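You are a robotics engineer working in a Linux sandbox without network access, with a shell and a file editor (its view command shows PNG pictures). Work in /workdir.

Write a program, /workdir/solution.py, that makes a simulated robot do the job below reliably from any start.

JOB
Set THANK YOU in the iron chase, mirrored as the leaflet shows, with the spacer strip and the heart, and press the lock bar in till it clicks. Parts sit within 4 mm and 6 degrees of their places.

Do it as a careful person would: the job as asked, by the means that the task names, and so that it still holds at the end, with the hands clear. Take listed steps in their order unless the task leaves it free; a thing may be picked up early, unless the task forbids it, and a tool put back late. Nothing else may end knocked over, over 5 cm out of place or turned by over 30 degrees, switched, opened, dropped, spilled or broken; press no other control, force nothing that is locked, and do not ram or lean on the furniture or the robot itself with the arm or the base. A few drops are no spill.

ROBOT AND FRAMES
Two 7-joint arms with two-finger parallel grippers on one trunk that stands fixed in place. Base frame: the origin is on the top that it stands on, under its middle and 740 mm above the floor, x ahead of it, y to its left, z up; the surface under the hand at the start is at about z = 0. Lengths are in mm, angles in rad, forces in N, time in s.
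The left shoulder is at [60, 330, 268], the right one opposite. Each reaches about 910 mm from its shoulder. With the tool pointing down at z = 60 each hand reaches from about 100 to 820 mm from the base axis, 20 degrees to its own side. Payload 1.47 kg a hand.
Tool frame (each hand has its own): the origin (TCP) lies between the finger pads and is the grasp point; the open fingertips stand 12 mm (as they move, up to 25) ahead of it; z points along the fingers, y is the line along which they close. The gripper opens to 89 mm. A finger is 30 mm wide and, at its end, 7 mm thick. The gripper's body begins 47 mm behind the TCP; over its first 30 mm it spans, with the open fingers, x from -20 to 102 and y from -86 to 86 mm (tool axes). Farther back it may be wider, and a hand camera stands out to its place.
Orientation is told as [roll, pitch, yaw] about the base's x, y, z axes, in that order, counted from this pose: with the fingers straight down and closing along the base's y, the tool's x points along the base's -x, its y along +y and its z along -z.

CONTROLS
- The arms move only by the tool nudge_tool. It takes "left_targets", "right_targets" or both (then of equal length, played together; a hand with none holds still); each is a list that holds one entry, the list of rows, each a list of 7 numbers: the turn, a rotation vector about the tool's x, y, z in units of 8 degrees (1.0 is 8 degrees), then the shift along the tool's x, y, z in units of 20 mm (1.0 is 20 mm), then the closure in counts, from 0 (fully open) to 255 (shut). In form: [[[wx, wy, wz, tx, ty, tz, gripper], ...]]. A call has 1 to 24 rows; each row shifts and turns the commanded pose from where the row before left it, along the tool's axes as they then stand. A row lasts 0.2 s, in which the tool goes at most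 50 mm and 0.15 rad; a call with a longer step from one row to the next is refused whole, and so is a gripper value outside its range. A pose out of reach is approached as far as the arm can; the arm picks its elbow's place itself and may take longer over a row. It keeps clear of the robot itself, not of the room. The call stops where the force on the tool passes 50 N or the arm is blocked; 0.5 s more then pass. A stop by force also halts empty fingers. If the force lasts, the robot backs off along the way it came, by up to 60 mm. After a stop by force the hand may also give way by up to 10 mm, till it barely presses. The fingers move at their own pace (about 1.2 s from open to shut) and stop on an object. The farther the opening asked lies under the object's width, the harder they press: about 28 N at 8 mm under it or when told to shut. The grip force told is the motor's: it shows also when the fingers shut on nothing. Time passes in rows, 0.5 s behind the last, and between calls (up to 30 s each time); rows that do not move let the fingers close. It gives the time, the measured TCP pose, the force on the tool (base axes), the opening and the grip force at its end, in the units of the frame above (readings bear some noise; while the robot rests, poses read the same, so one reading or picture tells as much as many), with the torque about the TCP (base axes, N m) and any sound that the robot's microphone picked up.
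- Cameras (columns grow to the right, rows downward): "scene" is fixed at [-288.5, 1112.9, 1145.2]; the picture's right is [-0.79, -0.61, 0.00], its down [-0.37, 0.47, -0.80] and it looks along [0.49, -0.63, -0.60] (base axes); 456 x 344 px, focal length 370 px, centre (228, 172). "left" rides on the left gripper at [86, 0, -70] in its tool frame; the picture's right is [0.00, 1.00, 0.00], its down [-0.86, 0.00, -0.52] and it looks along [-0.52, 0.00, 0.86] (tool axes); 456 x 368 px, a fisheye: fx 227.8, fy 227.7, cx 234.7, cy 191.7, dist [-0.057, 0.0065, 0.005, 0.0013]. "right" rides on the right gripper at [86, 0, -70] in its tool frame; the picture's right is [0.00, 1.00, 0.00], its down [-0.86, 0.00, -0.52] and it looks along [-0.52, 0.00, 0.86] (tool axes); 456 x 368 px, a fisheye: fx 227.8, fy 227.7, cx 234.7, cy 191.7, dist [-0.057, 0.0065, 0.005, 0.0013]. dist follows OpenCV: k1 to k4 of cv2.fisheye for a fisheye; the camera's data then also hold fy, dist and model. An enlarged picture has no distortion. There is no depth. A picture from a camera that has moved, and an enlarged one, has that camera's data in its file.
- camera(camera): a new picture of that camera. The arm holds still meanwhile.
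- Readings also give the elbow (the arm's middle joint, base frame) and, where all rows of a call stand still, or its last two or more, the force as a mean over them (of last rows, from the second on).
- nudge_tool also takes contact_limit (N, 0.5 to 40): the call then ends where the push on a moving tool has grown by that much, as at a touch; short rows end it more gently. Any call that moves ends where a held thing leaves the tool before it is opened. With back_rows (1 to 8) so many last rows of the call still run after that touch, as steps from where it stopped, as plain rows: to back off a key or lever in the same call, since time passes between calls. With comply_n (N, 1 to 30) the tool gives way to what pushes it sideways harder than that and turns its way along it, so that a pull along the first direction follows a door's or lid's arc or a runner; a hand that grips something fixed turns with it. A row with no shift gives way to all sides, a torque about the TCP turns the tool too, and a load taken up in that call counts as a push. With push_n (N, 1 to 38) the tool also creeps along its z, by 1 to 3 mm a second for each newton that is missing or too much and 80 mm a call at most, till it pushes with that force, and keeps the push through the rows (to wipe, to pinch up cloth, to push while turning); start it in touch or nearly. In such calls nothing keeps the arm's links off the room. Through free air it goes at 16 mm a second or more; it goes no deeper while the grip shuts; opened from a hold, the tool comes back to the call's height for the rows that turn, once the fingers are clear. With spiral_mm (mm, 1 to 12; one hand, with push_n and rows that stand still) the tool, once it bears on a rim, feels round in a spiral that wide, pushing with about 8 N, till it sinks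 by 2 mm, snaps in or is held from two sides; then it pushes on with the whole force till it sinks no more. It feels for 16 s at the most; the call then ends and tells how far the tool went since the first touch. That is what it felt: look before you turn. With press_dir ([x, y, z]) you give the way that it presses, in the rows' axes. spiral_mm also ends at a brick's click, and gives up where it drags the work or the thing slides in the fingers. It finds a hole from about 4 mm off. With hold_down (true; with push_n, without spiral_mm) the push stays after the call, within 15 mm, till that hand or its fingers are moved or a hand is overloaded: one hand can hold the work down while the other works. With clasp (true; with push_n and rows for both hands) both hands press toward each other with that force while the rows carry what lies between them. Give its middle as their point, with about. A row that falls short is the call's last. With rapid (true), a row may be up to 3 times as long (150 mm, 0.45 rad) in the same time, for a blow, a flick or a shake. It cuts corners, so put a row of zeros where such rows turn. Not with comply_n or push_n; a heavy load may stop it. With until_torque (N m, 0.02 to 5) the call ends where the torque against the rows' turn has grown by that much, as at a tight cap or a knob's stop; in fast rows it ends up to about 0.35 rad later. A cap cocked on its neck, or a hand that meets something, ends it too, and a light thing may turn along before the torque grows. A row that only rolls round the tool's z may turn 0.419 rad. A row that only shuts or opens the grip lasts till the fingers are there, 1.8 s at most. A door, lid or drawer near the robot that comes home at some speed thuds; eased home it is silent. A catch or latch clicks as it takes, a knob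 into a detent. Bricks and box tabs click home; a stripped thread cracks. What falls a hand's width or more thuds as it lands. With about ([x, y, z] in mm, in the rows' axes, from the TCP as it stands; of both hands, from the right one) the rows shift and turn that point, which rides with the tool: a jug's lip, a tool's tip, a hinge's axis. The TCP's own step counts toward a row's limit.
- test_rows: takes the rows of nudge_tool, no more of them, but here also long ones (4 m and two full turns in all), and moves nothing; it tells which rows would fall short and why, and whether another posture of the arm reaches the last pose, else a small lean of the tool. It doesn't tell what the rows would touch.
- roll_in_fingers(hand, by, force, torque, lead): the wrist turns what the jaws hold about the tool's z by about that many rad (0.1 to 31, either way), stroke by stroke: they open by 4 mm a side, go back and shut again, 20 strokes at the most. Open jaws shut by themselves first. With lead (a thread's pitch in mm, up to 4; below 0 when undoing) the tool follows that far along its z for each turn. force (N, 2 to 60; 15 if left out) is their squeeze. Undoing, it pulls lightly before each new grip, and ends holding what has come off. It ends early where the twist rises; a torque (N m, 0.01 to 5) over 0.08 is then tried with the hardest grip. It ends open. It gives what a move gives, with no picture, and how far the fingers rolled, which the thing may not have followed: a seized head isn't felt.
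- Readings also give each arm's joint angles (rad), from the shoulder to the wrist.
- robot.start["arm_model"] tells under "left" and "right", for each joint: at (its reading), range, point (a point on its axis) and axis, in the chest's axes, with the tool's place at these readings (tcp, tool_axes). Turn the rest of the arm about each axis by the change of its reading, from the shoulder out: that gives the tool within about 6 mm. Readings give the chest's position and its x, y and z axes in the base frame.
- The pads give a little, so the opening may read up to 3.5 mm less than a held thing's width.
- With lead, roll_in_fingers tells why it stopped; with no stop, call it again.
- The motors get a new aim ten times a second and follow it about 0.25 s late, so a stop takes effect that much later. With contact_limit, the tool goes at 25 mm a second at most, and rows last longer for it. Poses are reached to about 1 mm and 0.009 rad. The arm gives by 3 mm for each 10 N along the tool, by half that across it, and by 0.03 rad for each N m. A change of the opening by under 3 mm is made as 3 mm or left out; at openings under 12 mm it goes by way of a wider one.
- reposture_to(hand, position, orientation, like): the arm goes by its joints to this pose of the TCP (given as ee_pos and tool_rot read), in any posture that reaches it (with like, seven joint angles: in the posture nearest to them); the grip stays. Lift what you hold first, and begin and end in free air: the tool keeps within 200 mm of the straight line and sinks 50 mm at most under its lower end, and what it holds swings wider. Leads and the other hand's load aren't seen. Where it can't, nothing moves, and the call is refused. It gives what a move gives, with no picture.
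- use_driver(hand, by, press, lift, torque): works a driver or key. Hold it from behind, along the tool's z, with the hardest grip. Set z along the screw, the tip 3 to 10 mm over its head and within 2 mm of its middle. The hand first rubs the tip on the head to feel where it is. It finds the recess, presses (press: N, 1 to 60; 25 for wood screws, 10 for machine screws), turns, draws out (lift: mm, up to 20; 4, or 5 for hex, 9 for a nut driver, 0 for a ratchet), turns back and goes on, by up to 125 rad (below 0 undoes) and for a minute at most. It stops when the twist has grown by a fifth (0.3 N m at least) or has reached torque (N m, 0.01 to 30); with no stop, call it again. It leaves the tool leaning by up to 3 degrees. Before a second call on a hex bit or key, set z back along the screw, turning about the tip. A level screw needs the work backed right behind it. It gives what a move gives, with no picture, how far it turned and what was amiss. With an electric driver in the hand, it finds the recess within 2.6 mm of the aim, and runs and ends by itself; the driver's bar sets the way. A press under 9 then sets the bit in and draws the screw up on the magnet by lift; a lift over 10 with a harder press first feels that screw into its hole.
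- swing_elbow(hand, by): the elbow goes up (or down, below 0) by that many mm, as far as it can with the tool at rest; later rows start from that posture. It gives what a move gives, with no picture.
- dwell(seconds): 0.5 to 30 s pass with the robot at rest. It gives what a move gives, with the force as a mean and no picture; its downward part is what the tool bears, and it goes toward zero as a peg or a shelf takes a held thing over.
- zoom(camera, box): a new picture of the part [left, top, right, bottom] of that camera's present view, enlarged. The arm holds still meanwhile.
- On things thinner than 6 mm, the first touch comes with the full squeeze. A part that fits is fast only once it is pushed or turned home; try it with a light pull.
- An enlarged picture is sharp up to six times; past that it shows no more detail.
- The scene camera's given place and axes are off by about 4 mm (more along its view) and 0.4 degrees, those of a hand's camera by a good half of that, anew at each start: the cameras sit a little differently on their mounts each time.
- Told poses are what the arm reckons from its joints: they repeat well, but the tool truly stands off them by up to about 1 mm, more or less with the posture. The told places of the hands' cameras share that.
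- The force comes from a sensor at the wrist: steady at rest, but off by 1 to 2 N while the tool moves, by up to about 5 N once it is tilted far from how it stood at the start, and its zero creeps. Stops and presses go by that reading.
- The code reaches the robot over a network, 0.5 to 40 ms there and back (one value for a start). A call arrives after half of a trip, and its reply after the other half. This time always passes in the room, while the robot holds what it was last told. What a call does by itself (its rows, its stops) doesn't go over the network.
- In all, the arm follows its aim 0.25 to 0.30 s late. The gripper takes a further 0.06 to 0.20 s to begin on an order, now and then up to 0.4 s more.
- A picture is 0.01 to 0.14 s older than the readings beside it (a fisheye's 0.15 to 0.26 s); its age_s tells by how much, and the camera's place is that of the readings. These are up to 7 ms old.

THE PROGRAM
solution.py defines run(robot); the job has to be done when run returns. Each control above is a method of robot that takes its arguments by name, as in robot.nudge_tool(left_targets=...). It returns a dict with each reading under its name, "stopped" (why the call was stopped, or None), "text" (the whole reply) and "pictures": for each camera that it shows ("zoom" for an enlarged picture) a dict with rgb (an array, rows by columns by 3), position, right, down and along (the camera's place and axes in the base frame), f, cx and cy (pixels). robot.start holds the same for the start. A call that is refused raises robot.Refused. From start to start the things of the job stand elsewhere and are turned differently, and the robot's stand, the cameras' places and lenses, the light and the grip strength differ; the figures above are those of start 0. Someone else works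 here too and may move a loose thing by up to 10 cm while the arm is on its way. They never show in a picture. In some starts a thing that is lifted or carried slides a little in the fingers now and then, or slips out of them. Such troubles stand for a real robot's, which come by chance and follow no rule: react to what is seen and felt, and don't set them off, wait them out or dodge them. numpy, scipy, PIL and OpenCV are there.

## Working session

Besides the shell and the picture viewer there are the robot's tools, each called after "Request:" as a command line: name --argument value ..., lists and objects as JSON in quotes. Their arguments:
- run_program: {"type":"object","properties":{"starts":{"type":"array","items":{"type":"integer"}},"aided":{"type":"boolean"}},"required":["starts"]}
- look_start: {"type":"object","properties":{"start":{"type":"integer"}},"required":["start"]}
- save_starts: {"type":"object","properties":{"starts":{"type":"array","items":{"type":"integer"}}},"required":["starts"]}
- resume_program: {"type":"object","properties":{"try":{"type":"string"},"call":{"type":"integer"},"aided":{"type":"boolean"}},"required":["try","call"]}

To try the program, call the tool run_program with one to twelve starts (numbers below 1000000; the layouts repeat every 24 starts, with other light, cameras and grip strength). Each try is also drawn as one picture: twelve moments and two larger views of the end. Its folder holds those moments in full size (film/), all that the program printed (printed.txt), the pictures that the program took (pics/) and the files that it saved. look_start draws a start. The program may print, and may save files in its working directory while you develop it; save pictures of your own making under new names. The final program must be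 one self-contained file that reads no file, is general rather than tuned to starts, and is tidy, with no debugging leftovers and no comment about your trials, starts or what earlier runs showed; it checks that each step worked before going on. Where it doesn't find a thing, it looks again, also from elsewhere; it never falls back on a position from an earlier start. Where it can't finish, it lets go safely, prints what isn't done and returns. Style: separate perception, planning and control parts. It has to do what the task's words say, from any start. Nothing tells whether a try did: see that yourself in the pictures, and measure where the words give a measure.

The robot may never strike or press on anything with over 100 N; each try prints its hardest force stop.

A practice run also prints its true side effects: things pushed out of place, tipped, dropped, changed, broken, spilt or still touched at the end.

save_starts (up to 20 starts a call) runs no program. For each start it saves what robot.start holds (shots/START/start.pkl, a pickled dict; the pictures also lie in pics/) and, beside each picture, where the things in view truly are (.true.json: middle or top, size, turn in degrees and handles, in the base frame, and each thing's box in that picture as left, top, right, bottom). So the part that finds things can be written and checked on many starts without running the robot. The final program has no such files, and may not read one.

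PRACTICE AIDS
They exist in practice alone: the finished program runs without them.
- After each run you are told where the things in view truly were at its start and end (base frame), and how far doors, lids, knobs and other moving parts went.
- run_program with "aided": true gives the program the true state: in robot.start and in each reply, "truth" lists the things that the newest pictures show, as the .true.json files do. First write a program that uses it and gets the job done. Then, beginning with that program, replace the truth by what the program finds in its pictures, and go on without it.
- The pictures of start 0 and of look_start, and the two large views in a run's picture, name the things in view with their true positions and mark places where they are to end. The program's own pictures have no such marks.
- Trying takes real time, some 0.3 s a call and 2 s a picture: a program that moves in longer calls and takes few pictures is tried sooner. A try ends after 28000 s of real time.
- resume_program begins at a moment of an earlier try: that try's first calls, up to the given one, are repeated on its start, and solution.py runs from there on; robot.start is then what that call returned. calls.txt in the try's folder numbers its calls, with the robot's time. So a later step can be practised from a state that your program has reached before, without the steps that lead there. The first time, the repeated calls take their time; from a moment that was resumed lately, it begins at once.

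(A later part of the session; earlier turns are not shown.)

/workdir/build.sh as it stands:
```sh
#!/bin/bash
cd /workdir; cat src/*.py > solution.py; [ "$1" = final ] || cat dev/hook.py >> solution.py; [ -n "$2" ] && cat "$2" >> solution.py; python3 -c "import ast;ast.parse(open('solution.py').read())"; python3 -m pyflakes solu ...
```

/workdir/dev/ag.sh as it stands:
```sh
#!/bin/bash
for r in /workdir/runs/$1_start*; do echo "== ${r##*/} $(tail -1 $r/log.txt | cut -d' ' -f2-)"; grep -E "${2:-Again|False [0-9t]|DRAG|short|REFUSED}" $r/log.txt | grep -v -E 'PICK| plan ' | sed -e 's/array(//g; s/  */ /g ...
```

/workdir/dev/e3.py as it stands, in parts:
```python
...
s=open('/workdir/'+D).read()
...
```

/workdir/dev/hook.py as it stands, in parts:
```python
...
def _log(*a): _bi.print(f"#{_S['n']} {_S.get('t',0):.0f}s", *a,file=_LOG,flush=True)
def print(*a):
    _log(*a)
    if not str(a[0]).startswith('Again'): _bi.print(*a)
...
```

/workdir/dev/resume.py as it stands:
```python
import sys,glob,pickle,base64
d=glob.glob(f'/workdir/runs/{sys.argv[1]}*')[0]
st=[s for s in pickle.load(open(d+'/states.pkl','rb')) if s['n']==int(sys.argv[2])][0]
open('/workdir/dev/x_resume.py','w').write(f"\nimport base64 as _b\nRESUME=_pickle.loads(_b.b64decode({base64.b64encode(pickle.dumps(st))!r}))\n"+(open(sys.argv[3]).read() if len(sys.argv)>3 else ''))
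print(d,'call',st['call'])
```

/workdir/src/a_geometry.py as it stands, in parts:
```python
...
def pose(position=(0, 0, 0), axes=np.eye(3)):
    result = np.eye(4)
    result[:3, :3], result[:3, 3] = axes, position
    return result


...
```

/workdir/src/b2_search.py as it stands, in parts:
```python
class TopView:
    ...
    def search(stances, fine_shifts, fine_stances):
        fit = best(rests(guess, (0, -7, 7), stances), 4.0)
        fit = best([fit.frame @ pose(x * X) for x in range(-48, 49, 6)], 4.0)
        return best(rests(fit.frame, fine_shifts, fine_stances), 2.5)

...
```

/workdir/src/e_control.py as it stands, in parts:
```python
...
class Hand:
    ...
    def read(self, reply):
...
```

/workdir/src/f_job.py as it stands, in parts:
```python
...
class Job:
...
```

Request:
run_program --starts '[156,165,146,145,147,149,150,151]' --aided true

```text
start 156: the program ran to its end; ended at 889 s after 557 calls; force stops 0; side effects: none; picture: runs/031_start156/film.png
truly, at the start (base frame, mm): iron chase middle [244.0, 169.0, 18.0], turned 103.0 degrees; letter t block middle [195.0, 426.0, 17.0], turned -119.0 degrees; letter h block middle [378.0, -18.0, 20.0], turned -166.0 degrees; letter a block middle [345.0, 308.0, 20.0], turned 8.0 degrees; letter n block middle [310.0, 23.0, 20.0], turned 31.0 degrees; letter k block middle [194.0, 347.0, 17.0], turned 44.0 degrees; letter y block middle [494.0, 282.0, 20.0], turned -129.0 degrees; letter o block middle [251.0, 579.0, 20.0], turned 105.0 degrees; letter u block middle [176.0, -135.0, 15.0], turned 60.0 degrees; heart block middle [483.0, -79.0, 20.0], turned -129.0 degrees; spacer strip middle [417.0, 361.0, 17.0], turned 10.0 degrees; lock bar middle [251.0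, 493.0, 16.0], turned -176.0 degrees; green work mat middle [354.0, 149.0, 4.0], turned -90.0 degrees; receipt printer plug middle [820.0, -20.0, 186.0], turned 90.0 degrees; outlet box middle [820.0, -20.0, 172.0], turned 90.0 degrees; wood type leaflet middle [634.0, 340.0, 133.0], turned -90.0 degrees
truly, at the end (base frame, mm): iron chase middle [244.0, 170.0, 18.0], turned 103.0 degrees; letter t block middle [198.0, 218.0, 24.0], turned 103.0 degrees; letter h block middle [204.0, 191.0, 24.0], turned -77.0 degrees; letter a block middle [210.0, 163.0, 24.0], turned 103.0 degrees; letter n block middle [217.0, 134.0, 24.0], turned 103.0 degrees; letter k block middle [223.0, 107.0, 24.0], turned 103.0 degrees; letter y block middle [248.0, 228.0, 24.0], turned 103.0 degrees; letter o block middle [254.0, 199.0, 24.0], turned 103.0 degrees; letter u block middle [261.0, 171.0, 24.0], turned 103.0 degrees; heart block middle [270.0, 132.0, 24.0], turned 103.0 degrees; spacer strip middle [235.0, 169.0, 21.0], turned 103.0 degrees; lock bar middle [290.0, 180.0, 23.0], turned -77.0 degrees
THANK YOU is set and locked.

start 165: the program ran to its end; ended at 2402 s after 1815 calls; force stops 0; side effects: none; picture: runs/031_start165/film.png
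truly, at the start (base frame, mm): iron chase middle [172.0, 198.0, 18.0], turned 89.0 degrees; letter t block middle [164.0, 417.0, 20.0], turned 4.0 degrees; letter h block middle [279.0, -25.0, 20.0], turned 86.0 degrees; letter a block middle [371.0, 559.0, 20.0], turned -97.0 degrees; letter n block middle [198.0, 28.0, 20.0], turned -112.0 degrees; letter k block middle [450.0, 579.0, 20.0], turned -170.0 degrees; letter y block middle [334.0, 620.0, 20.0], turned 93.0 degrees; letter o block middle [250.0, 639.0, 20.0], turned 13.0 degrees; heart block middle [349.0, -81.0, 20.0], turned 168.0 degrees; spacer strip middle [384.0, 297.0, 17.0], turned -87.0 degrees; lock bar middle [375.0, 426.0, 16.0], turned -156.0 degrees; till plug middle [770.0, -380.0, 186.0], turned 90.0 degrees; outlet box middle [770.0, -380.0, 172.0], turned 90.0 degrees; letter l block middle [310.0, 560.0, 20.0], turned -100.0 degrees; wood type leaflet middle [584.0, 390.0, 133.0], turned -90.0 degrees; letter e block middle [225.0, 420.0, 20.0], turned -86.0 degrees
truly, at the end (base frame, mm): iron chase middle [172.0, 199.0, 18.0], turned 89.0 degrees; letter t block middle [139.0, 256.0, 24.0], turned 89.0 degrees; letter h block middle [138.0, 229.0, 24.0], turned 89.0 degrees; letter a block middle [138.0, 200.0, 24.0], turned 89.0 degrees; letter n block middle [137.0, 170.0, 24.0], turned -91.0 degrees; letter k block middle [137.0, 143.0, 24.0], turned 89.0 degrees; letter y block middle [190.0, 255.0, 24.0], turned 89.0 degrees; letter o block middle [189.0, 225.0, 24.0], turned -91.0 degrees; letter u block middle [189.0, 196.0, 24.0], turned 89.0 degrees; heart block middle [188.0, 155.0, 24.0], turned 89.0 degrees; spacer strip middle [163.0, 199.0, 21.0], turned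 -91.0 degrees; lock bar middle [219.0, 198.0, 23.0], turned 89.0 degrees; letter l block middle [310.0, 560.0, 20.0], turned -100.0 degrees
THANK YOU is set and locked.

start 146: the program ran to its end; ended at 901 s after 600 calls; force stops 0; side effects: none; picture: runs/031_start146/film.png
truly, at the start (base frame, mm): iron chase middle [207.0, 140.0, 17.0], turned -95.0 degrees; letter t block middle [226.0, 587.0, 20.0], turned -41.0 degrees; letter h block middle [359.0, -22.0, 20.0], turned 124.0 degrees; letter a block middle [200.0, 338.0, 17.0], turned -43.0 degrees; letter n block middle [275.0, 300.0, 20.0], turned -94.0 degrees; letter k block middle [335.0, 421.0, 20.0], turned 163.0 degrees; letter y block middle [401.0, 195.0, 20.0], turned 163.0 degrees; letter o block middle [492.0, 379.0, 20.0], turned -125.0 degrees; letter u block middle [41.0, -138.0, 12.0], turned -133.0 degrees; heart block middle [486.0, 19.0, 20.0], turned -134.0 degrees; spacer strip middle [191.0, 474.0, 5.0], turned 93.0 degrees; lock bar middle [469.0, 524.0, 16.0], turned -137.0 degrees; letter l block middle [360.0, 510.0, 20.0], turned -100.0 degrees; green work mat middle [360.0, 150.0, 4.0], turned -90.0 degrees; wood type leaflet middle [634.0, 340.0, 133.0], turned -90.0 degrees; letter e block middle [275.0, 370.0, 20.0], turned -86.0 degrees
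truly, at the end (base frame, mm): iron chase middle [206.0, 140.0, 17.0], turned -95.0 degrees; letter t block middle [235.0, 80.0, 26.0], turned -95.0 degrees; letter h block middle [237.0, 107.0, 27.0], turned -95.0 degrees; letter a block middle [239.0, 136.0, 27.0], turned -95.0 degrees; letter n block middle [242.0, 165.0, 27.0], turned -95.0 degrees; letter k block middle [244.0, 193.0, 27.0], turned -95.0 degrees; letter y block middle [184.0, 85.0, 21.0], turned -95.0 degrees; letter o block middle [187.0, 114.0, 21.0], turned -95.0 degrees; letter u block middle [189.0, 143.0, 22.0], turned -95.0 degrees; heart block middle [193.0, 184.0, 22.0], turned -95.0 degrees; spacer strip middle [214.0, 138.0, 22.0], turned -95.0 degrees; lock bar middle [159.0, 144.0, 17.0], turned 85.0 degrees
THANK YOU is set and locked.

start 145: the program ran to its end; ended at 1285 s after 925 calls; force stops 0; side effects: none; picture: runs/031_start145/film.png
truly, at the start (base frame, mm): iron chase middle [190.0, 101.0, 18.0], turned -7.0 degrees; letter t block middle [152.0, 613.0, 18.0], turned -155.0 degrees; letter h block middle [375.0, 117.0, 20.0], turned 157.0 degrees; letter a block middle [447.0, 300.0, 20.0], turned -145.0 degrees; letter n block middle [89.0, 226.0, 12.0], turned -163.0 degrees; letter k block middle [314.0, 624.0, 20.0], turned -139.0 degrees; letter y block middle [226.0, 585.0, 20.0], turned 157.0 degrees; letter o block middle [447.0, 566.0, 20.0], turned -71.0 degrees; letter u block middle [147.0, -174.0, 17.0], turned 138.0 degrees; heart block middle [312.0, -87.0, 20.0], turned -62.0 degrees; spacer strip middle [381.0, 225.0, 17.0], turned 104.0 degrees; lock bar middle [447.0, 456.0, 16.0], turned 100.0 degrees; letter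 e block middle [225.0, 420.0, 20.0], turned -86.0 degrees; wood type leaflet middle [584.0, 390.0, 133.0], turned -90.0 degrees; letter l block middle [310.0, 560.0, 20.0], turned -100.0 degrees; green work mat middle [310.0, 200.0, 4.0], turned -90.0 degrees
truly, at the end (base frame, mm): iron chase middle [190.0, 101.0, 18.0], turned -7.0 degrees; letter t block middle [251.0, 128.0, 24.0], turned -7.0 degrees; letter h block middle [224.0, 131.0, 24.0], turned -7.0 degrees; letter a block middle [195.0, 135.0, 24.0], turned -7.0 degrees; letter n block middle [165.0, 139.0, 24.0], turned 173.0 degrees; letter k block middle [138.0, 142.0, 24.0], turned -7.0 degrees; letter y block middle [244.0, 77.0, 24.0], turned -7.0 degrees; letter o block middle [215.0, 80.0, 24.0], turned 173.0 degrees; letter u block middle [186.0, 83.0, 24.0], turned -7.0 degrees; heart block middle [146.0, 88.0, 24.0], turned -7.0 degrees; spacer strip middle [192.0, 110.0, 21.0], turned -7.0 degrees; lock bar middle [301.0, 129.0, 34.0], turned -3.0 degrees; letter l block middle [310.0, 560.0, 20.0], turned -100.0 degrees
Not done: lock bar, the click; the lock bar does not come to its place.

start 147: the program ran to its end; ended at 784 s after 522 calls; force stops 0; side effects: none; picture: runs/031_start147/film.png
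truly, at the start (base frame, mm): iron chase middle [261.0, -18.0, 18.0], turned -22.0 degrees; letter t block middle [336.0, 206.0, 20.0], turned -98.0 degrees; letter h block middle [405.0, -335.0, 20.0], turned 143.0 degrees; letter a block middle [380.0, 480.0, 20.0], turned 9.0 degrees; letter n block middle [196.0, 124.0, 17.0], turned 140.0 degrees; letter k block middle [442.0, 218.0, 20.0], turned 102.0 degrees; letter y block middle [491.0, 93.0, 20.0], turned 89.0 degrees; letter o block middle [209.0, 367.0, 20.0], turned -178.0 degrees; letter u block middle [294.0, -408.0, 20.0], turned 149.0 degrees; heart block middle [501.0, -39.0, 20.0], turned 51.0 degrees; spacer strip middle [415.0, 98.0, 17.0], turned -116.0 degrees; lock bar middle [462.0, 461.0, 16.0], turned 93.0 degrees; letter e block middle [273.0, 268.0, 20.0], turned -85.0 degrees; letter l block middle [356.0, 409.0, 20.0], turned -99.0 degrees; wood type leaflet middle [644.0, 272.0, 133.0], turned -90.0 degrees; green work mat middle [361.0, 49.0, 4.0], turned -89.0 degrees
truly, at the end (base frame, mm): iron chase middle [262.0, -18.0, 18.0], turned -22.0 degrees; letter t block middle [328.0, -7.0, 24.0], turned -22.0 degrees; letter h block middle [302.0, 3.0, 24.0], turned -22.0 degrees; letter a block middle [275.0, 14.0, 24.0], turned -22.0 degrees; letter n block middle [248.0, 25.0, 24.0], turned -22.0 degrees; letter k block middle [222.0, 35.0, 24.0], turned -22.0 degrees; letter y block middle [308.0, -54.0, 24.0], turned -22.0 degrees; letter o block middle [281.0, -43.0, 24.0], turned 158.0 degrees; letter u block middle [254.0, -33.0, 24.0], turned -22.0 degrees; heart block middle [216.0, -17.0, 24.0], turned -22.0 degrees; spacer strip middle [266.0, -10.0, 21.0],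 turned 158.0 degrees; lock bar middle [244.0, -61.0, 23.0], turned -22.0 degrees
THANK YOU is set and locked.

start 149: the program ran to its end; ended at 675 s after 455 calls; force stops 0; side effects: none; picture: runs/031_start149/film.png
truly, at the start (base frame, mm): iron chase middle [238.0, -11.0, 18.0], turned 75.0 degrees; letter t block middle [487.0, 394.0, 20.0], turned -72.0 degrees; letter h block middle [533.0, 38.0, 15.0], turned 151.0 degrees; letter a block middle [295.0, 551.0, 20.0], turned -26.0 degrees; letter n block middle [294.0, 274.0, 20.0], turned 22.0 degrees; letter k block middle [223.0, 451.0, 20.0], turned 9.0 degrees; letter y block middle [392.0, 296.0, 20.0], turned 37.0 degrees; letter o block middle [492.0, 481.0, 20.0], turned -115.0 degrees; letter u block middle [296.0, -326.0, 16.0], turned -4.0 degrees; heart block middle [482.0, -41.0, 20.0], turned -123.0 degrees; spacer strip middle [472.0, 176.0, 17.0], turned 66.0 degrees; lock bar middle [440.0, 500.0, 19.0], turned -95.0 degrees; green work mat middle [360.0, 150.0, 4.0], turned -90.0 degrees; letter l block middle [360.0, 510.0, 20.0], turned -100.0 degrees; letter e block middle [275.0, 370.0, 20.0], turned -86.0 degrees; wood type leaflet middle [634.0, 340.0, 133.0], turned -90.0 degrees
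truly, at the end (base frame, mm): iron chase middle [238.0, -11.0, 18.0], turned 75.0 degrees; letter t block middle [220.0, 54.0, 24.0], turned 75.0 degrees; letter h block middle [213.0, 27.0, 24.0], turned 75.0 degrees; letter a block middle [205.0, -1.0, 24.0], turned 75.0 degrees; letter n block middle [198.0, -30.0, 24.0], turned 75.0 degrees; letter k block middle [190.0, -57.0, 24.0], turned 75.0 degrees; letter y block middle [269.0, 40.0, 24.0], turned 75.0 degrees; letter o block middle [261.0, 11.0, 24.0], turned -105.0 degrees; letter u block middle [254.0, -17.0, 24.0], turned 75.0 degrees; heart block middle [243.0, -56.0, 24.0], turned 75.0 degrees; spacer strip middle [230.0, -8.0, 21.0], turned 75.0 degrees; lock bar middle [283.0, -23.0, 23.0], turned -105.0 degrees
THANK YOU is set and locked.

start 150: the program ran to its end; ended at 821 s after 547 calls; force stops 0; side effects: none; picture: runs/031_start150/film.png
truly, at the start (base frame, mm): iron chase middle [150.0, -499.0, 17.0], turned 167.0 degrees; letter t block middle [153.0, 127.0, 20.0], turned -139.0 degrees; letter h block middle [448.0, -343.0, 20.0], turned 91.0 degrees; letter a block middle [167.0, 184.0, 20.0], turned 121.0 degrees; letter n block middle [154.0, -73.0, 20.0], turned 16.0 degrees; letter k block middle [226.0, 217.0, 20.0], turned -2.0 degrees; letter y block middle [148.0, 61.0, 20.0], turned -136.0 degrees; letter o block middle [276.0, 23.0, 20.0], turned 99.0 degrees; letter u block middle [240.0, -644.0, 20.0], turned 24.0 degrees; heart block middle [346.0, -358.0, 20.0], turned -63.0 degrees; spacer strip middle [408.0, -132.0, 17.0], turned -128.0 degrees; lock bar middle [382.0, 150.0, 16.0], turned -121.0 degrees; wood type leaflet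 middle [588.0, -22.0, 133.0], turned -91.0 degrees; letter e block middle [213.0, -2.0, 20.0], turned -85.0 degrees; letter l block middle [295.0, 140.0, 20.0], turned -99.0 degrees; green work mat middle [303.0, -220.0, 4.0], turned -89.0 degrees
truly, at the end (base frame, mm): iron chase middle [149.0, -499.0, 17.0], turned 167.0 degrees; letter t block middle [85.0, -520.0, 18.0], turned 167.0 degrees; letter h block middle [112.0, -526.0, 20.0], turned 167.0 degrees; letter a block middle [140.0, -532.0, 22.0], turned 167.0 degrees; letter n block middle [169.0, -538.0, 24.0], turned -13.0 degrees; letter k block middle [196.0, -544.0, 26.0], turned 167.0 degrees; letter y block middle [97.0, -470.0, 19.0], turned 167.0 degrees; letter o block middle [126.0, -476.0, 21.0], turned 167.0 degrees; letter u block middle [154.0, -483.0, 23.0], turned 167.0 degrees; heart block middle [194.0, -492.0, 26.0], turned 167.0 degrees; spacer strip middle [146.0, -507.0, 20.0], turned -13.0 degrees; lock bar middle [159.0, -453.0, 23.0], turned 167.0 degrees
THANK YOU is set and locked.

start 151: the program ran to its end; ended at 1144 s after 784 calls; force stops 0; side effects: none; picture: runs/031_start151/film.png
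truly, at the start (base frame, mm): iron chase middle [217.0, 5.0, 18.0], turned -177.0 degrees; letter t block middle [293.0, 162.0, 20.0], turned 39.0 degrees; letter h block middle [403.0, -112.0, 20.0], turned -1.0 degrees; letter a block middle [152.0, 219.0, 18.0], turned 49.0 degrees; letter n block middle [185.0, 131.0, 20.0], turned 46.0 degrees; letter k block middle [440.0, 313.0, 20.0], turned 166.0 degrees; letter y block middle [293.0, 290.0, 20.0], turned 69.0 degrees; letter o block middle [285.0, 418.0, 20.0], turned 45.0 degrees; letter u block middle [227.0, -354.0, 20.0], turned -88.0 degrees; heart block middle [384.0, -284.0, 20.0], turned -44.0 degrees; spacer strip middle [162.0, 419.0, 17.0], turned 168.0 degrees; lock bar middle [388.0, 184.0, 16.0], turned 119.0 degrees; wood type leaflet middle [582.0, 179.0, 133.0], turned -93.0 degrees; letter l block middle [310.0, 360.0, 20.0], turned -100.0 degrees; green work mat middle [310.0, 0.0, 4.0], turned -90.0 degrees; letter e block middle [225.0, 220.0, 20.0], turned -86.0 degrees
truly, at the end (base frame, mm): iron chase middle [217.0, 5.0, 18.0], turned -177.0 degrees; letter t block middle [161.0, -33.0, 24.0], turned -177.0 degrees; letter h block middle [189.0, -31.0, 24.0], turned -177.0 degrees; letter a block middle [218.0, -30.0, 24.0], turned -177.0 degrees; letter n block middle [247.0, -28.0, 24.0], turned -177.0 degrees; letter k block middle [275.0, -26.0, 24.0], turned -177.0 degrees; letter y block middle [159.0, 18.0, 24.0], turned -177.0 degrees; letter o block middle [189.0, 20.0, 24.0], turned -177.0 degrees; letter u block middle [218.0, 22.0, 24.0], turned -177.0 degrees; heart block middle [258.0, 24.0, 24.0], turned -177.0 degrees; spacer strip middle [216.0, -4.0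, 21.0], turned 3.0 degrees; lock bar middle [214.0, 52.0, 23.0], turned -177.0 degrees
THANK YOU is set and locked.
```

```bash
cd /workdir; dev/ag.sh 031 'Again|measure .* False|DRAG|REFUSED|reposture .* False' 110 12
```

```text
== 031_start145 1285s real 1413 cpu 291
#359 578s Again: the arm does not get there.
#360 578s Again: the arm does not get there.
#470 725s Again: the lock bar slipped out.
#499 760s Again: the lock bar does not stay in place.
#515 776s Again: the lock bar does not stay in place.
#802 1072s Again: the fingers missed the lock bar.
#846 1144s Again: the lock bar slipped out.
== 031_start146 901s real 947 cpu 98
#213 351s DRAG spacer [-11.09 10.1 0. ] 31
== 031_start147 784s real 868 cpu 97
#289 457s Again: the O has slid too far in the fingers.
== 031_start149 676s real 782 cpu 91
#51 115s Again: the fingers missed the T.
== 031_start150 821s real 907 cpu 90
#42 89s Again: the arm does not get there.
#131 227s Again: the A slipped out.
== 031_start151 1144s real 1270 cpu 242
#443 668s Again: the arm does not get there.
#556 830s Again: the arm does not get there.
== 031_start156 889s real 925 cpu 85
== 031_start165 2402s real 2414 cpu 244
#136 250s measure A False 0.44 (368.5,563.7,17.7 y-90.0 T0.1) true(384,507,18.4 y-93 T0) vs guess [-3.87 -2.31
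#136 250s Again: the A is not where it was.
#288 481s Again: the spacer does not go in.
#347 555s Again: the spacer does not go in.
#486 731s Again: the spacer slipped out.
#1005 1361s Again: the spacer slipped out.
#1631 2166s Again: the lock bar slipped out.
#1663 2211s Again: the lock bar does not stay in place.
#1679 2226s Again: the lock bar does not stay in place.
#1736 2309s Again: the lock bar slipped out.
```

```bash
cd /workdir && awk -F'[# ]' '$2>=455' runs/031_start145/log.txt | grep -vE 'SEATED|STATE|TEST|reposture' | cut -c1-175 | awk '{k=$3" "$4" "$5" "$6" "$7; c[k]++; if(c[k]<=3) print}' | head -70
```

```text
#458 705s measure lock bar True 0.94 (446.3,454.2,15.9 y100.1 T90.0) true(447,456,16.0 y100 T90) vs guess [-0.94 -0.12 0.34 r[-0.   0.2  0.1]]
#458 705s  plan lock bar left 0 2.0 False
#464 716s measure lock bar True 0.80 (447.4,455.7,15.9 y100.1 T90.0) true(447,456,16.0 y100 T90) vs guess [1.25 -0.02 1.38 r[ 0.1  0.  -0.2]]
#465 716s PICK lock bar left open 35.0 tuck 0 grasp [-32.   20.6   0. ] [-1.  0.  0.] goal False
#470 725s   ! nudge_ stopped in row 6 (left hand): the held thing left the tool; the commanded pose is now the measured one [-0.2, -0.5, 0.3]
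#470 725s   short left [1.06 0.  ] [453. 425.  81.] [-0.3  0.   0.1  2.5  0.   0.6 -1.6] [-0.2 -0.5  0.3]
#470 725s Again: the lock bar slipped out.
#477 729s world [489. 180. 605.] chase (190.4,98.9,16.5 y-7.1 T0.5) missing [] off []
#482 744s measure lock bar True 0.92 (446.4,455.4,15.9 y99.9 T90.0) true(447,457,16.0 y100 T90) vs guess [-0.97 -0.05 0.99 r[180.   -0.   -0.4]]
#482 744s  plan lock bar left 0 2.0 False
#487 749s measure lock bar True 0.85 (440.3,489.4,39.5 y-80.1 T179.6) true(447,457,16.0 y100 T90) vs guess [-34.55 -23.58 -0.11 r[-90.4  -0.1   0.1]]
#487 749s  plan lock bar left 0 2.0 False
#491 753s measure lock bar True 0.70 (446.3,455.9,15.9 y-80.1 T90.0) true(447,457,16.0 y100 T90) vs guess [34.11 -0.30 23.54 r[-89.7  -0.    0.1]]
#495 756s measure lock bar True 0.86 (440.4,490.6,39.7 y-80.1 T179.3) true(447,457,16.0 y100 T90) vs guess [-35.26 23.78 -0.03 r[89.6  0.5  0.5]]
#499 760s measure lock bar True 0.70 (446.2,456.0,15.9 y-80.2 T90.0) true(447,457,16.0 y100 T90) vs guess [34.89 0.05 24.15 r[-89.6  -0.5  -0.4]]
#499 760s Again: the lock bar does not stay in place.
#503 763s measure lock bar True 0.86 (440.4,489.4,39.4 y-80.1 T179.7) true(447,457,16.0 y100 T90) vs guess [-33.90 23.45 0.02 r[89.7  0.  -0.2]]
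#507 767s measure lock bar True 0.69 (446.1,455.7,15.9 y-80.3 T90.0) true(447,457,16.0 y100 T90) vs guess [34.15 0.08 23.38 r[-89.7  -0.1   0.2]]
#511 772s measure lock bar True 0.85 (440.4,490.9,39.7 y-80.1 T179.2) true(447,457,16.0 y100 T90) vs guess [-35.65 23.78 -0.36 r[89.6  0.7  0.4]]
#515 776s measure lock bar True 0.69 (446.3,455.8,16.0 y-80.2 T90.0) true(447,457,16.0 y100 T90) vs guess [35.32 0.08 24.17 r[-89.6  -0.6  -0.5]]
#515 776s Again: the lock bar does not stay in place.
#519 780s measure lock bar True 0.89 (440.6,490.1,39.4 y-80.2 T179.5) true(447,457,16.0 y100 T90) vs guess [-34.71 23.40 -0.21 r[89.5  0.  -0.1]]
#523 785s measure lock bar True 0.70 (446.3,455.7,15.9 y-80.3 T90.0) true(447,457,16.0 y100 T90) vs guess [34.85 0.08 23.43 r[-89.5  -0.    0.2]]
#527 789s measure lock bar True 0.87 (440.2,489.5,39.3 y-80.1 T179.7) true(447,457,16.0 y100 T90) vs guess [-34.30 23.38 0.28 r[89.8 -0.1 -0.3]]
#531 793s measure lock bar True 0.69 (446.3,455.9,15.9 y-80.2 T90.0) true(447,457,16.0 y100 T90) vs guess [34.24 -0.34 23.25 r[-89.8   0.    0.2]]
#531 793s Again: the lock bar does not stay in place.
#535 798s measure lock bar True 0.86 (440.3,489.5,39.4 y-80.1 T179.7) true(447,457,16.0 y100 T90) vs guess [-34.21 23.44 0.24 r[89.7  0.1 -0. ]]
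#543 806s measure lock bar True 0.84 (440.4,489.7,39.4 y-80.1 T179.5) true(447,457,16.0 y100 T90) vs guess [-34.61 23.48 -0.11 r[89.5  0.  -0.1]]
#551 815s measure lock bar True 0.87 (440.3,489.6,39.3 y-80.1 T179.5) true(447,457,16.0 y100 T90) vs guess [-34.38 23.37 0.04 r[89.5 -0.   0.1]]
#555 819s measure lock bar True 0.68 (446.1,455.8,15.9 y-80.3 T90.0) true(447,457,16.0 y100 T90) vs guess [34.32 -0.09 23.42 r[-89.5  -0.3   0.1]]
#567 832s measure lock bar True 0.87 (440.6,489.2,39.5 y-80.2 T179.5) true(447,457,16.0 y100 T90) vs guess [-33.63 23.48 -0.37 r[89.7 -0.4 -0.1]]
#571 836s measure lock bar True 0.67 (446.2,455.7,15.9 y-80.2 T90.0) true(447,457,16.0 y100 T90) vs guess [34.20 0.07 23.30 r[-89.7   0.3   0.3]]
#575 840s measure lock bar True 0.82 (440.3,491.1,39.6 y-80.1 T179.3) true(447,457,16.0 y100 T90) vs guess [-35.91 23.67 -0.18 r[89.8  0.6  0.6]]
#579 844s measure lock bar True 0.71 (446.4,455.8,15.9 y-80.2 T90.0) true(447,457,16.0 y100 T90) vs guess [35.53 -0.02 24.17 r[-89.8  -0.7  -0.6]]
#591 856s measure lock bar True 0.84 (440.4,490.3,39.0 y-80.1 T179.7) true(447,457,16.0 y100 T90) vs guess [-35.52 23.44 -0.17 r[89.7 -0.4 -0.5]]
#599 862s measure lock bar True 0.85 (440.1,491.1,39.9 y-80.2 T179.2) true(447,457,16.0 y100 T90) vs guess [-35.98 24.02 0.00 r[89.9  0.6  0.6]]
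#607 871s measure lock bar True 0.84 (440.4,489.9,39.1 y-80.1 T179.7) true(447,457,16.0 y100 T90) vs guess [-34.48 23.27 -0.09 r[89.7  0.  -0.1]]
#615 879s measure lock bar True 0.83 (440.3,490.0,38.9 y-80.1 T179.5) true(447,457,16.0 y100 T90) vs guess [-34.69 23.04 0.34 r[89.5  0.   0. ]]
#619 884s measure lock bar True 0.71 (446.3,455.6,15.9 y-80.2 T90.0) true(447,457,16.0 y100 T90) vs guess [34.85 -0.25 23.04 r[-89.6  -0.    0. ]]
#627 890s measure lock bar True 0.71 (446.4,455.6,15.9 y-80.2 T90.0) true(447,457,16.0 y100 T90) vs guess [34.79 -0.35 23.20 r[-89.6   0.1   0.2]]
#659 921s measure lock bar True 0.68 (446.3,456.0,15.9 y-80.3 T90.0) true(447,457,16.0 y100 T90) vs guess [33.91 -0.25 23.29 r[-89.7  -0.1   0.2]]
#699 962s measure lock bar True 0.68 (445.9,456.0,15.9 y-80.2 T90.0) true(447,457,16.0 y100 T90) vs guess [33.87 0.21 23.31 r[-89.6  -0.1   0.1]]
#775 1038s measure lock bar True 0.83 (440.5,489.6,39.3 y-80.1 T179.5) true(447,457,16.0 y100 T90) vs guess [-34.35 23.37 -0.25 r[89.6 -0.2 -0.4]]
#795 1061s measure lock bar True 0.78 (440.3,490.6,43.7 y-80.0 T175.7) true(447,457,16.0 y100 T90) vs guess [-1.00 -0.09 -4.37 r[-1.7 -3.4 -0.2]]
#796 1061s PICK lock bar left open 30.0 tuck 0 grasp [-32.    0.  -23.1] [-1.  0.  0.] goal False
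#802 1072s Again: the fingers missed the lock bar.
#809 1076s world [489. 180. 605.] chase (190.4,98.9,16.5 y-7.1 T0.5) missing [] off []
#813 1088s measure lock bar True 0.94 (446.4,455.0,15.9 y99.9 T90.0) true(447,457,16.0 y100 T90) vs guess [-0.97 0.04 0.11 r[180.   0.  -0.]]
#819 1099s measure lock bar True 0.83 (448.0,457.1,15.9 y100.0 T90.0) true(447,457,16.0 y100 T90) vs guess [1.80 0.03 1.91 r[ 0.1  0.  -0.1]]
#820 1099s PICK lock bar left open 35.0 tuck 0 grasp [-32.   20.6   0. ] [-1.  0.  0.] goal False
#829 1113s held lock bar 0.33 [-0.80 -0.95 2.14 r[ 0.   0.1 -0.7]] w20.9
#836 1123s offered lock bar 0.82 [0.43 -0.35 0.11 r[0.1 0.2 0.4]]
#846 1144s   ! nudge_ stopped in row 11 (right hand): the held thing left the tool; the commanded pose is now the measured one [0.3, -0.5, 0.0]
#846 1144s   short right [92.21  0.25] [423. 117.  89.] [0.8 0.4 0.  1.9 0.2 0.7 0.5] [ 0.3 -0.5  0. ]
#846 1144s Again: the lock bar slipped out.
#857 1153s world [489. 180. 605.] chase (190.4,98.9,16.5 y-7.1 T0.5) missing [] off []
#862 1176s measure lock bar True 0.81 (402.7,92.2,15.9 y13.7 T89.8) true(401,91,16.0 y14 T90) vs guess [0.74 -0.11 -2.22 r[-179.8    0.1    0.1]]
#871 1194s measure lock bar True 0.88 (401.3,89.8,16.0 y13.6 T90.0) true(401,91,16.0 y14 T90) vs guess [-1.91 -0.10 -1.94 r[-0.2  0.2  0. ]]
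#882 1210s held lock bar 0.93 [0.28 -0.67 0.54 r[0.1 0.1 0.3]] w20.9
#888 1219s offered lock bar 0.89 [-2.51 2.35 -0.62 r[ 0.   1.2 -0.5]]
#901 1243s held lock bar 0.88 [-0.10 0.37 -0.81 r[-0.1  0.3 -0. ]] w15.6
#903 1247s release lock bar [145.68 166.42 -3.71 r[-0.3  1.   7.3]] F [ 0.9 -1.   2.4]
#914 1267s measure lock bar True 0.80 (351.8,200.8,18.4 y0.5 T0.0) true(353,201,19.0 y1 T0) vs guess [2.03 0.13 -1.02 r[-0.1 -0.6  0.2]]
#922 1278s   ! nudge_ stopped in row 7 (left hand): the held thing left the tool; the commanded pose is now the measured one [-1.0, -0.9, 0.1]
#922 1278s   short left [78.08  0.05] [252.  86.  87.] [ 0.  -0.4  0.9  2.8  0.5  0.7  0.5] [-1.  -0.9  0.1]
#922 1278s Again: the lock bar slipped out.
#922 1278s Not done: lock bar, the click; the lock bar does not come to its place.
#925 1285s real 1413 cpu 291
```

```bash
cd /workdir && python3 - <<'E'
import glob,re,collections
P=collections.Counter();S=collections.Counter()
for r in sorted(glob.glob('runs/02[1356]_start*')+glob.glob('runs/031_start*')):
    L=open(r+'/log.txt').read().split('\n');out=[];n=0
    for l in L:
        m=re.search(r'(\d+)s PICK (.*) (left|right) open.*grasp \[(.*?)\]',l)
        if m: k=m[2] if m[2] in('spacer','lock bar') else 'block';P[k]+=1;t=int(m[1]);n+=1;g=m[4].split()
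        if 'offered' in l: P['handover']+=1
        m=re.search(r'(\d+)s Again: the (.*) slipped',l)
        if m: k=m[2] if m[2] in('spacer','lock bar') else 'block';S[k]+=1;out.append(f"{m[2]}+{int(m[1])-t}s")
    print(r[5:],n,*out)
print(P,S)
E
awk -F'[# ]' '$2>=270 && $2<1100' runs/031_start165/log.txt | grep -vE 'SEATED|STATE|TEST|reposture|True 0.9' | cut -c1-150 | head -90
```

```text
021_start10 8 K+9s K+9s
021_start16 16 T+10s K+9s
021_start43 14
021_start50 17 lock bar+9s
021_start6 17 Y+9s lock bar+43s
021_start61 15
021_start9 13 lock bar+12s
023_start100 7 N+9s
023_start101 14 H+10s spacer+11s
023_start103 15
023_start104 13
023_start106 13
023_start107 15
023_start110 14 Y+9s lock bar+13s
025_start100 13 Y+8s lock bar+11s
025_start111 18 lock bar+45s lock bar+11s lock bar+10s
025_start113 12
025_start114 14 lock bar+13s
025_start116 15
025_start117 14
025_start118 14
025_start119 19
026_start121 16 lock bar+15s
026_start122 15
026_start124 12
026_start132 12
026_start141 13
026_start143 14 H+9s
026_start148 15 N+8s U+15s
031_start145 18 lock bar+9s lock bar+45s lock bar+11s
031_start146 15
031_start147 13
031_start149 12
031_start150 14 A+13s
031_start151 14
031_start156 13
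031_start165 37 spacer+11s spacer+11s lock bar+60s lock bar+9s
Counter({'block': 383, 'lock bar': 86, 'spacer': 74, 'handover': 42}) Counter({'lock bar': 15, 'block': 13, 'spacer': 3})
#270 467s  sink False to 15.0 False (array([ -3.7, -17.6,  29.9]), array([-0., -0.,  0.]))
#274 469s held spacer 0.96 [-0.05 -0.22 -0.25 r[0. 0. 0.]] w8.6
#276 469s chase hover 0.81 (172.0,198.3,17.0 y89.1 T0.3) true(172,198,18.0 y89 T0) [0.01 -0.16 -0.07 r[0. 0. 0.]]
#277 470s   ! nudge_ right hand out of reach, approached as far as the arm can: row 1 (row 1: the arm would meet the other arm; short by 4.0 mm and 0.
#277 470s   short right [3.52 0.04] [182. 195.  75.] [ 0.5  0.7  1.   1.9 -0.7  1.   0.3] [ 0.4 -0.2  0.5]
#278 473s  sink False to 15.0 False (array([ -4.5, -18.2,  31.9]), array([ 0., -0.,  0.]))
#282 475s held spacer 0.98 [-0.17 -0.31 0.01 r[ 0.   0.  -0.1]] w8.6
#284 475s chase hover 0.82 (172.0,198.0,16.9 y89.2 T0.3) true(172,198,18.0 y89 T0) [-0.28 0.00 -0.03 r[0. 0. 0.]]
#285 476s   ! nudge_ right hand out of reach, approached as far as the arm can: row 1 (row 1: the arm would meet the other arm; short by 5.0 mm and 0.
#285 476s   short right [4.66 0.04] [182. 196.  77.] [ 0.5  0.7  1.   1.9 -0.7  1.   0.3] [-0.2 -0.1  0.5]
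#286 479s  sink False to 15.0 False (array([ -3.1, -18.2,  33.6]), array([0., 0., 1.]))
#288 481s Again: the spacer does not go in.
#292 486s held spacer 1.00 [-0.47 -0.71 0.84 r[ 0.  -0.6 -0. ]] w8.6
#294 490s release spacer [-194.82 -214.56 -3.16 r[  0.2   0.2 -89.1]] F [0.  0.  0.7]
#301 500s chase above 0.88 (171.8,198.0,16.7 y89.0 T0.1) true(172,198,18.0 y89 T0) [0.05 0.18 -0.26 r[ 0.2 -0.1 -0.2]]
#301 500s  plan spacer right 0 0.4 False
#307 508s PICK spacer right open 23.0 tuck 0 grasp [ 0.   0.  22.5] [1. 0. 0.] goal False
#316 521s held spacer 0.87 [3.61 0.08 0.29 r[-0.   0.8  0. ]] w8.6
#318 521s chase hover 0.81 (172.0,198.2,16.8 y89.2 T0.1) true(172,198,18.0 y89 T0) [0.15 -0.18 0.12 r[0.  0.  0.3]]
#320 525s  sink True to 15.0 False (array([ -3.2, -18.7,  14.5]), array([ 0., -0.,  0.]))
#321 528s  slide touch False (array([  1.9, -18.1,  14. ]), array([-0., -0.,  0.]))
#323 530s  sink False to 0.3 True (array([  0.9, -18.3,  12.8]), array([0., 0., 2.]))
#327 533s held spacer 0.98 [-0.18 0.07 0.37 r[ 0.  -0.1  0. ]] w8.6
#329 533s chase hover 0.82 (172.0,198.0,16.8 y89.1 T0.1) true(172,198,18.0 y89 T0) [-0.23 0.06 -0.03 r[ 0.   0.  -0.1]]
#331 536s  sink True to 15.0 False (array([ -4.3, -18.5,  14.4]), array([ 0., -0.,  0.]))
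#332 539s  slide touch False (array([  0.1, -17.9,  14. ]), array([ 0., -0.,  0.]))
#334 542s  sink False to 0.3 True (array([  0.2, -18.7,  13.3]), array([ 0., -0.,  0.]))
#338 544s held spacer 0.98 [-0.14 0.34 0.07 r[-0.   0.1  0. ]] w8.6
#340 544s chase hover 0.79 (171.8,198.0,16.7 y89.2 T0.1) true(172,198,18.0 y89 T0) [0.02 0.14 -0.02 r[0. 0. 0.]]
#342 547s  sink True to 15.0 False (array([ -3.3, -17.2,  15.4]), array([ 0., -1.,  0.]))
#343 550s  slide touch False (array([  0.2, -17.6,  15. ]), array([ 0., -0.,  0.]))
#345 553s  sink False to 0.3 True (array([ -0.1, -17.9,  13.4]), array([ 1., -0.,  0.]))
#347 555s Again: the spacer does not go in.
#351 560s held spacer 1.00 [-0.66 -0.55 0.52 r[ 0.   0.9 -0.1]] w8.6
#353 564s release spacer [-195.02 -214.24 -1.81 r[  0.1  -0.1 -89.1]] F [ 0.2 -0.2  1.1]
#361 577s chase above 0.88 (171.5,198.1,16.7 y89.0 T0.4) true(172,198,18.0 y89 T0) [0.09 0.37 -0.05 r[-0.2 -0.2 -0.2]]
#361 577s  plan spacer right 0 0.4 False
#368 587s PICK spacer right open 23.0 tuck 0 grasp [ 0.   0.  22.5] [1. 0. 0.] goal False
#377 600s held spacer 0.98 [0.29 0.45 -0.47 r[-0.  -0.1  0. ]] w9.4
#379 600s chase hover 0.79 (172.0,198.1,16.7 y89.1 T0.4) true(172,198,18.0 y89 T0) [0.01 -0.58 0.05 r[0.  0.  0.1]]
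#381 603s  sink False to 15.0 False (array([ -3.4, -18. ,  28.9]), array([ 0., -0.,  0.]))
#385 605s held spacer 0.98 [0.30 -0.01 0.24 r[-0.  0. -0.]] w8.6
#387 605s chase hover 0.76 (171.8,198.3,16.8 y89.2 T0.4) true(172,198,18.0 y89 T0) [0.18 0.19 0.04 r[0.  0.  0.1]]
#389 609s  sink False to 15.0 False (array([ -3.8, -18.1,  25.6]), array([ 0., -0.,  0.]))
#390 610s   ! nudge_ right hand out of reach, approached as far as the arm can: row 1 (row 1: the arm would meet the other arm; short by 3.0 mm and 0.
#390 610s   short right [8.28 0.  ] [182. 195.  71.] [ 0.4  1.   1.3  1.8 -1.1  1.3  0.4] [ 0.  -0.3  0. ]
#393 611s held spacer 0.98 [-0.01 -0.02 -0.08 r[-0.  -0.1 -0. ]] w8.6
#395 611s chase hover 0.77 (171.9,198.3,16.9 y89.2 T0.4) true(172,198,18.0 y89 T0) [0.02 -0.03 0.15 r[ 0.  0. -0.]]
#397 614s  sink False to 15.0 False (array([ -3.3, -17.8,  29.4]), array([ 0., -0.,  0.]))
#399 616s Again: the spacer does not go in.
#403 621s held spacer 0.99 [-0.40 -0.74 0.19 r[ 0.  -0.3  0.1]] w8.6
#405 626s release spacer [-194.89 -214.60 -2.44 r[ -0.2   0.6 -89.3]] F [-0.4 -0.5  0.7]
#412 635s chase above 0.89 (171.8,197.9,16.6 y89.0 T0.1) true(172,198,18.0 y89 T0) [-0.35 0.04 -0.29 r[ 0.2  0.4 -0.2]]
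#412 635s  plan spacer right 0 0.4 False
#418 641s PICK spacer right open 23.0 tuck 0 grasp [ 0.   0.  22.5] [1. 0. 0.] goal False
#427 654s held spacer 0.98 [-0.02 0.53 0.31 r[-0.   0.1  0. ]] w8.6
#429 654s chase hover 0.80 (172.0,197.9,16.7 y89.2 T0.1) true(172,198,18.0 y89 T0) [-0.02 -0.21 0.07 r[0.  0.  0.2]]
#431 658s  sink True to 15.0 False (array([ -3.4, -19.1,  15.4]), array([-0., -0.,  0.]))
#432 661s  slide touch True (array([ -3.4, -19.1,  15.3]), array([-0., -0.,  0.]))
#434 664s  sink False to 0.3 True (array([ -4.7, -18.9,  12.8]), array([-0., -0.,  2.]))
#438 666s held spacer 0.98 [0.41 -0.01 -0.38 r[0.  0.1 0. ]] w8.6
#440 666s chase hover 0.81 (172.0,198.1,16.7 y89.2 T0.1) true(172,198,18.0 y89 T0) [0.18 0.07 -0.01 r[0. 0. 0.]]
#442 670s  sink True to 15.0 False (array([ -3.8, -18.3,  22.3]), array([-0., -0.,  0.]))
#443 672s  slide touch True (array([ -3.8, -18.3,  22.3]), array([-0., -0.,  0.]))
#445 676s  sink False to 0.3 True (array([ -4.5, -18.6,  12.8]), array([-1., -0.,  1.]))
#449 678s held spacer 0.98 [0.09 -0.07 0.27 r[0.  0.4 0. ]] w8.6
#451 678s chase hover 0.81 (172.1,198.2,16.8 y89.2 T0.1) true(172,198,18.0 y89 T0) [0.12 -0.09 0.15 r[ 0.  0. -0.]]
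#453 682s  sink True to 15.0 False (array([ -3.6, -18.1,  14.8]), array([-0., -0.,  0.]))
#454 685s  slide touch True (array([ -3.6, -18.1,  15. ]), array([-0., -0.,  0.]))
#456 687s  sink False to 0.3 True (array([ -3.4, -18.3,  12.3]), array([-0.,  0.,  1.]))
#458 690s Again: the spacer does not go in.
#462 694s held spacer 1.00 [-0.74 -0.64 0.52 r[ 0.  -0.4 -0.1]] w8.6
#464 699s release spacer [-194.32 -213.72 -2.86 r[  0.   -0.4 -89.4]] F [-0.3 -0.3  0.4]
#472 711s chase above 0.87 (171.5,198.3,16.6 y88.9 T0.4) true(172,198,18.0 y89 T0) [0.06 0.52 -0.19 r[-0.2 -0.4 -0.2]]
#472 711s  plan spacer right 0 0.4 False
#479 720s PICK spacer right open 23.0 tuck 0 grasp [ 0.   0.  22.5] [1. 0. 0.] goal False
#486 731s   ! nudge_ stopped in row 8 (right hand): the held thing left the tool; the commanded pose is now the measured one [-0.8, -0.2, 0.7]
#486 731s   short right [149.19   0.8 ] [300. 104.  82.] [-0.1  0.9  1.4  2.  -1.1  1.2  1. ] [-0.8 -0.2  0.7]
#486 731s Again: the spacer slipped out.
#502 739s world [489. 180. 605.] chase (171.5,198.3,16.6 y88.9 T0.4) missing [] off []
#502 739s  plan spacer right 0 0.4 False
#509 762s PICK spacer right open 23.0 tuck 0 grasp [ 0.   0.  22.5] [1. 0. 0.] goal False
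#518 774s held spacer 0.98 [0.40 0.58 -0.06 r[-0.   0.1  0. ]] w8.6
#520 774s chase hover 0.76 (171.8,198.1,16.6 y89.2 T0.4) true(172,198,18.0 y89 T0) [-0.23 -0.22 -0.03 r[0.  0.  0.2]]
#522 777s  sink True to 15.0 False (array([ -3.2, -17.9,  14.6]), array([-0., -1.,  0.]))
#523 780s  slide touch False (array([ -3.1, -17.9,  15. ]), array([-0., -1.,  0.]))
#525 782s  sink False to 0.3 True (array([ -4.4, -18.8,  13.4]), array([-0., -1.,  2.]))
#529 785s held spacer 0.98 [0.08 0.04 0.02 r[0.  0.1 0. ]] w8.6
#531 785s chase hover 0.76 (171.8,198.2,16.7 y89.1 T0.3) true(172,198,18.0 y89 T0) [0.16 -0.03 0.06 r[ 0.   0.  -0.1]]
#533 789s  sink False to 15.0 False (array([ -3.1, -17.7,  23.8]), array([-0., -1.,  0.]))
```

```bash
cd /workdir && grep -E 'STATE|reposture|PICK|Again|SEATED spacer' runs/031_start165/log.txt | awk -F'[# ]' '$2>=180' | cut -c1-130 | awk 'NR<=14 || NR>78' | head -64; grep -c 'other arm' runs/0{23,25,26,31}_start*/log.txt | grep -v ':0'
```

```text
#185 334s PICK N right open 56.0 tuck 0 grasp [-5.   0.  25.2] [1. 0. 0.] goal False
#209 366s STATE K right [ 0.7  0.2  0.5  2.2  0.2  0.7 -1.3]
#218 388s PICK K left open 56.0 tuck 0 grasp [-1.8  0.  25.9] [0.96 0.   0.3 ] goal False
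#246 427s STATE spacer left [-0.4 -0.9  0.9  2.8  0.7  1.4  3.1]
#257 451s PICK spacer right open 23.0 tuck 0 grasp [ 0.   0.  22.5] [1. 0. 0.] goal False
#288 481s Again: the spacer does not go in.
#296 493s STATE spacer right [-0.1  0.3  0.9  2.3 -0.3  0.7  1. ]
#307 508s PICK spacer right open 23.0 tuck 0 grasp [ 0.   0.  22.5] [1. 0. 0.] goal False
#347 555s Again: the spacer does not go in.
#355 567s STATE spacer right [-0.5  0.7  1.4  2.2 -0.9  1.   1.5]
#368 587s PICK spacer right open 23.0 tuck 0 grasp [ 0.   0.  22.5] [1. 0. 0.] goal False
#399 616s Again: the spacer does not go in.
#407 629s STATE spacer right [-0.5  0.7  1.4  2.2 -0.8  1.   1.4]
#418 641s PICK spacer right open 23.0 tuck 0 grasp [ 0.   0.  22.5] [1. 0. 0.] goal False
#1517 1996s PICK U right open 56.0 tuck 0 grasp [12.   0.  25.2] [-1.  0.  0.] goal False
#1543 2041s STATE heart right [ 0.3  0.8  1.1  1.7 -0.5  1.1 -1.6]
#1548 2048s PICK heart right open 56.0 tuck 0 grasp [ 0.   0.  25.2] [1. 0. 0.] goal False
#1579 2084s SEATED spacer misfit 0.10 [0.23 -0.37 0.07 r[-0.   0.   0.1]]
#1584 2084s STATE lock bar right [ 0.3  0.8  1.1  1.7 -0.5  1.2 -1.6]
#1597 2106s PICK lock bar left open 35.0 tuck 0 grasp [ 32.  -20.6   0. ] [1. 0. 0.] goal False
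#1623 2153s reposture left True 0 [262. 763. 354.] [-1.3 -0.5  0.   2.6 -1.   0.  -0.7] [-1.3 -0.5  0.   2.6 -1.   0.  -0.7] d0.01
#1624 2154s reposture left True 0 [249. 778. 370.] [-1.3 -0.5  0.   2.6 -0.7  0.  -0.4] [-1.3 -0.5 -0.   2.6 -0.7  0.  -0.4] d0.01
#1625 2155s reposture left True 0 [230. 790. 381.] [-1.3 -0.5  0.   2.6 -0.3  0.  -0.2] [-1.3 -0.5 -0.   2.6 -0.4 -0.  -0.2] d0.02
#1626 2156s reposture left True 0 [206. 800. 386.] [-1.3 -0.5  0.   2.6 -0.   0.  -0. ] [-1.3 -0.5 -0.   2.6 -0.1 -0.   0. ] d0.06
#1627 2158s reposture left True 0 [148. 616. 180.] [-1.3 -0.5 -0.   2.7 -0.   1.  -0. ] [-1.2 -0.5 -0.   2.7 -0.   1.   0. ] d0.03
#1631 2166s Again: the lock bar slipped out.
#1631 2166s STATE lock bar right [-0.4  0.9  1.4  2.1 -0.9  1.3 -1. ]
#1663 2211s Again: the lock bar does not stay in place.
#1663 2211s STATE lock bar left [ 0.3  0.7  0.8  1.6 -0.6  1.1  0.3]
#1679 2226s Again: the lock bar does not stay in place.
#1679 2226s STATE lock bar left [ 0.3  0.7  0.8  1.6 -0.6  1.1  0.3]
#1692 2236s PICK lock bar left open 35.0 tuck 0 grasp [-32.  -20.6   0. ] [-1.  0.  0.] goal False
#1725 2297s STATE lock bar right [-0.5  1.3  1.6  2.1 -1.3  1.5  1.6]
#1731 2300s PICK lock bar right open 30.0 tuck 0 grasp [ 0.   0.  28.1] [1. 0. 0.] goal False
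#1736 2309s Again: the lock bar slipped out.
#1736 2309s STATE lock bar right [-0.5  1.3  1.7  2.2 -1.3  1.5  1.6]
#1746 2326s reposture right True 0 [330. -50. 349.] [ 0.8 -0.3  0.   2.   0.   1.4  0. ] [ 0.8 -0.3  0.   2.   0.   1.4  0. ] d0.0
#1752 2330s PICK lock bar right open 30.0 tuck 0 grasp [ 0.   0.  28.1] [1. 0. 0.] goal False
#1777 2359s STATE lock bar right [ 0.5  0.3  0.7  2.1  0.1  0.7 -1.2]
#1806 2389s SEATED spacer misfit 0.02 [-0.07 0.08 -0.00 r[0. 0. 0.]]
runs/023_start107/log.txt:1
runs/025_start117/log.txt:21
runs/025_start119/log.txt:2
runs/026_start121/log.txt:2
runs/026_start122/log.txt:2
runs/026_start132/log.txt:192
runs/026_start141/log.txt:271
runs/031_start145/log.txt:2
runs/031_start165/log.txt:16
```

```bash
cd /workdir && grep -E 'STATE|reposture|PICK|Again|SEATED spacer' runs/031_start165/log.txt | awk -F'[# ]' '$2>=1100 && $2<1400' | cut -c1-130 | head -30; python3 dev/resume.py 031_start165 296 && cat > dev/x_j.py <<'E'
def _jr(s):
    for k,h in s.hands.items(): _log(k,h.joints.round(2),h.pose[:3,3].round(),h.reply[k+'_elbow'])
    raise SystemExit
Job.run=_jr
Job.withdraw=lambda s:None
E
cat dev/x_resume.py dev/x_j.py > /tmp/x.py && ./build.sh dev /tmp/x.py; ls runs/031_start165/film | head -20
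```

```text
#1107 1478s Again: the spacer does not go in.
#1115 1490s STATE spacer right [-0.4  0.5  1.3  2.2 -0.7  0.9  1.3]
#1126 1503s PICK spacer right open 23.0 tuck 0 grasp [ 0.   0.  22.5] [1. 0. 0.] goal False
#1157 1533s Again: the spacer does not go in.
#1165 1545s STATE spacer right [-0.4  0.6  1.3  2.2 -0.7  0.9  1.3]
#1178 1564s PICK spacer right open 23.0 tuck 0 grasp [ 0.   0.  22.5] [1. 0. 0.] goal False
#1212 1601s Again: the spacer does not go in.
#1220 1612s STATE spacer right [-1.1  1.7  1.8  2.6 -1.4  1.8  0.7]
#1231 1627s PICK spacer right open 23.0 tuck 0 grasp [ 0.   0.  22.5] [1. 0. 0.] goal False
#1262 1658s Again: the spacer does not go in.
#1264 1662s STATE spacer right [-0.5  1.6  1.7  2.2 -1.5  1.7  1.6]
#1283 1691s PICK spacer right open 23.0 tuck 0 grasp [ 0.   0.  22.5] [1. 0. 0.] goal False
#1314 1721s Again: the spacer does not go in.
#1322 1733s STATE spacer right [-0.5  1.5  1.7  2.1 -1.4  1.7  1.7]
#1333 1746s PICK spacer right open 23.0 tuck 0 grasp [ 0.   0.  22.5] [1. 0. 0.] goal False
#1367 1782s Again: the spacer does not go in.
#1375 1793s STATE spacer right [-0.5  1.2  1.6  2.2 -1.2  1.4  1.6]
#1386 1806s PICK spacer right open 23.0 tuck 0 grasp [ 0.   0.  22.5] [1. 0. 0.] goal False
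/workdir/runs/031_start165 call 296
2598 solution.py
00_0s.png
01_77s.png
02_131s.png
03_208s.png
04_342s.png
05_528s.png
06_849s.png
07_1046s.png
08_1288s.png
09_1586s.png
10_1953s.png
11_2402s.png
```

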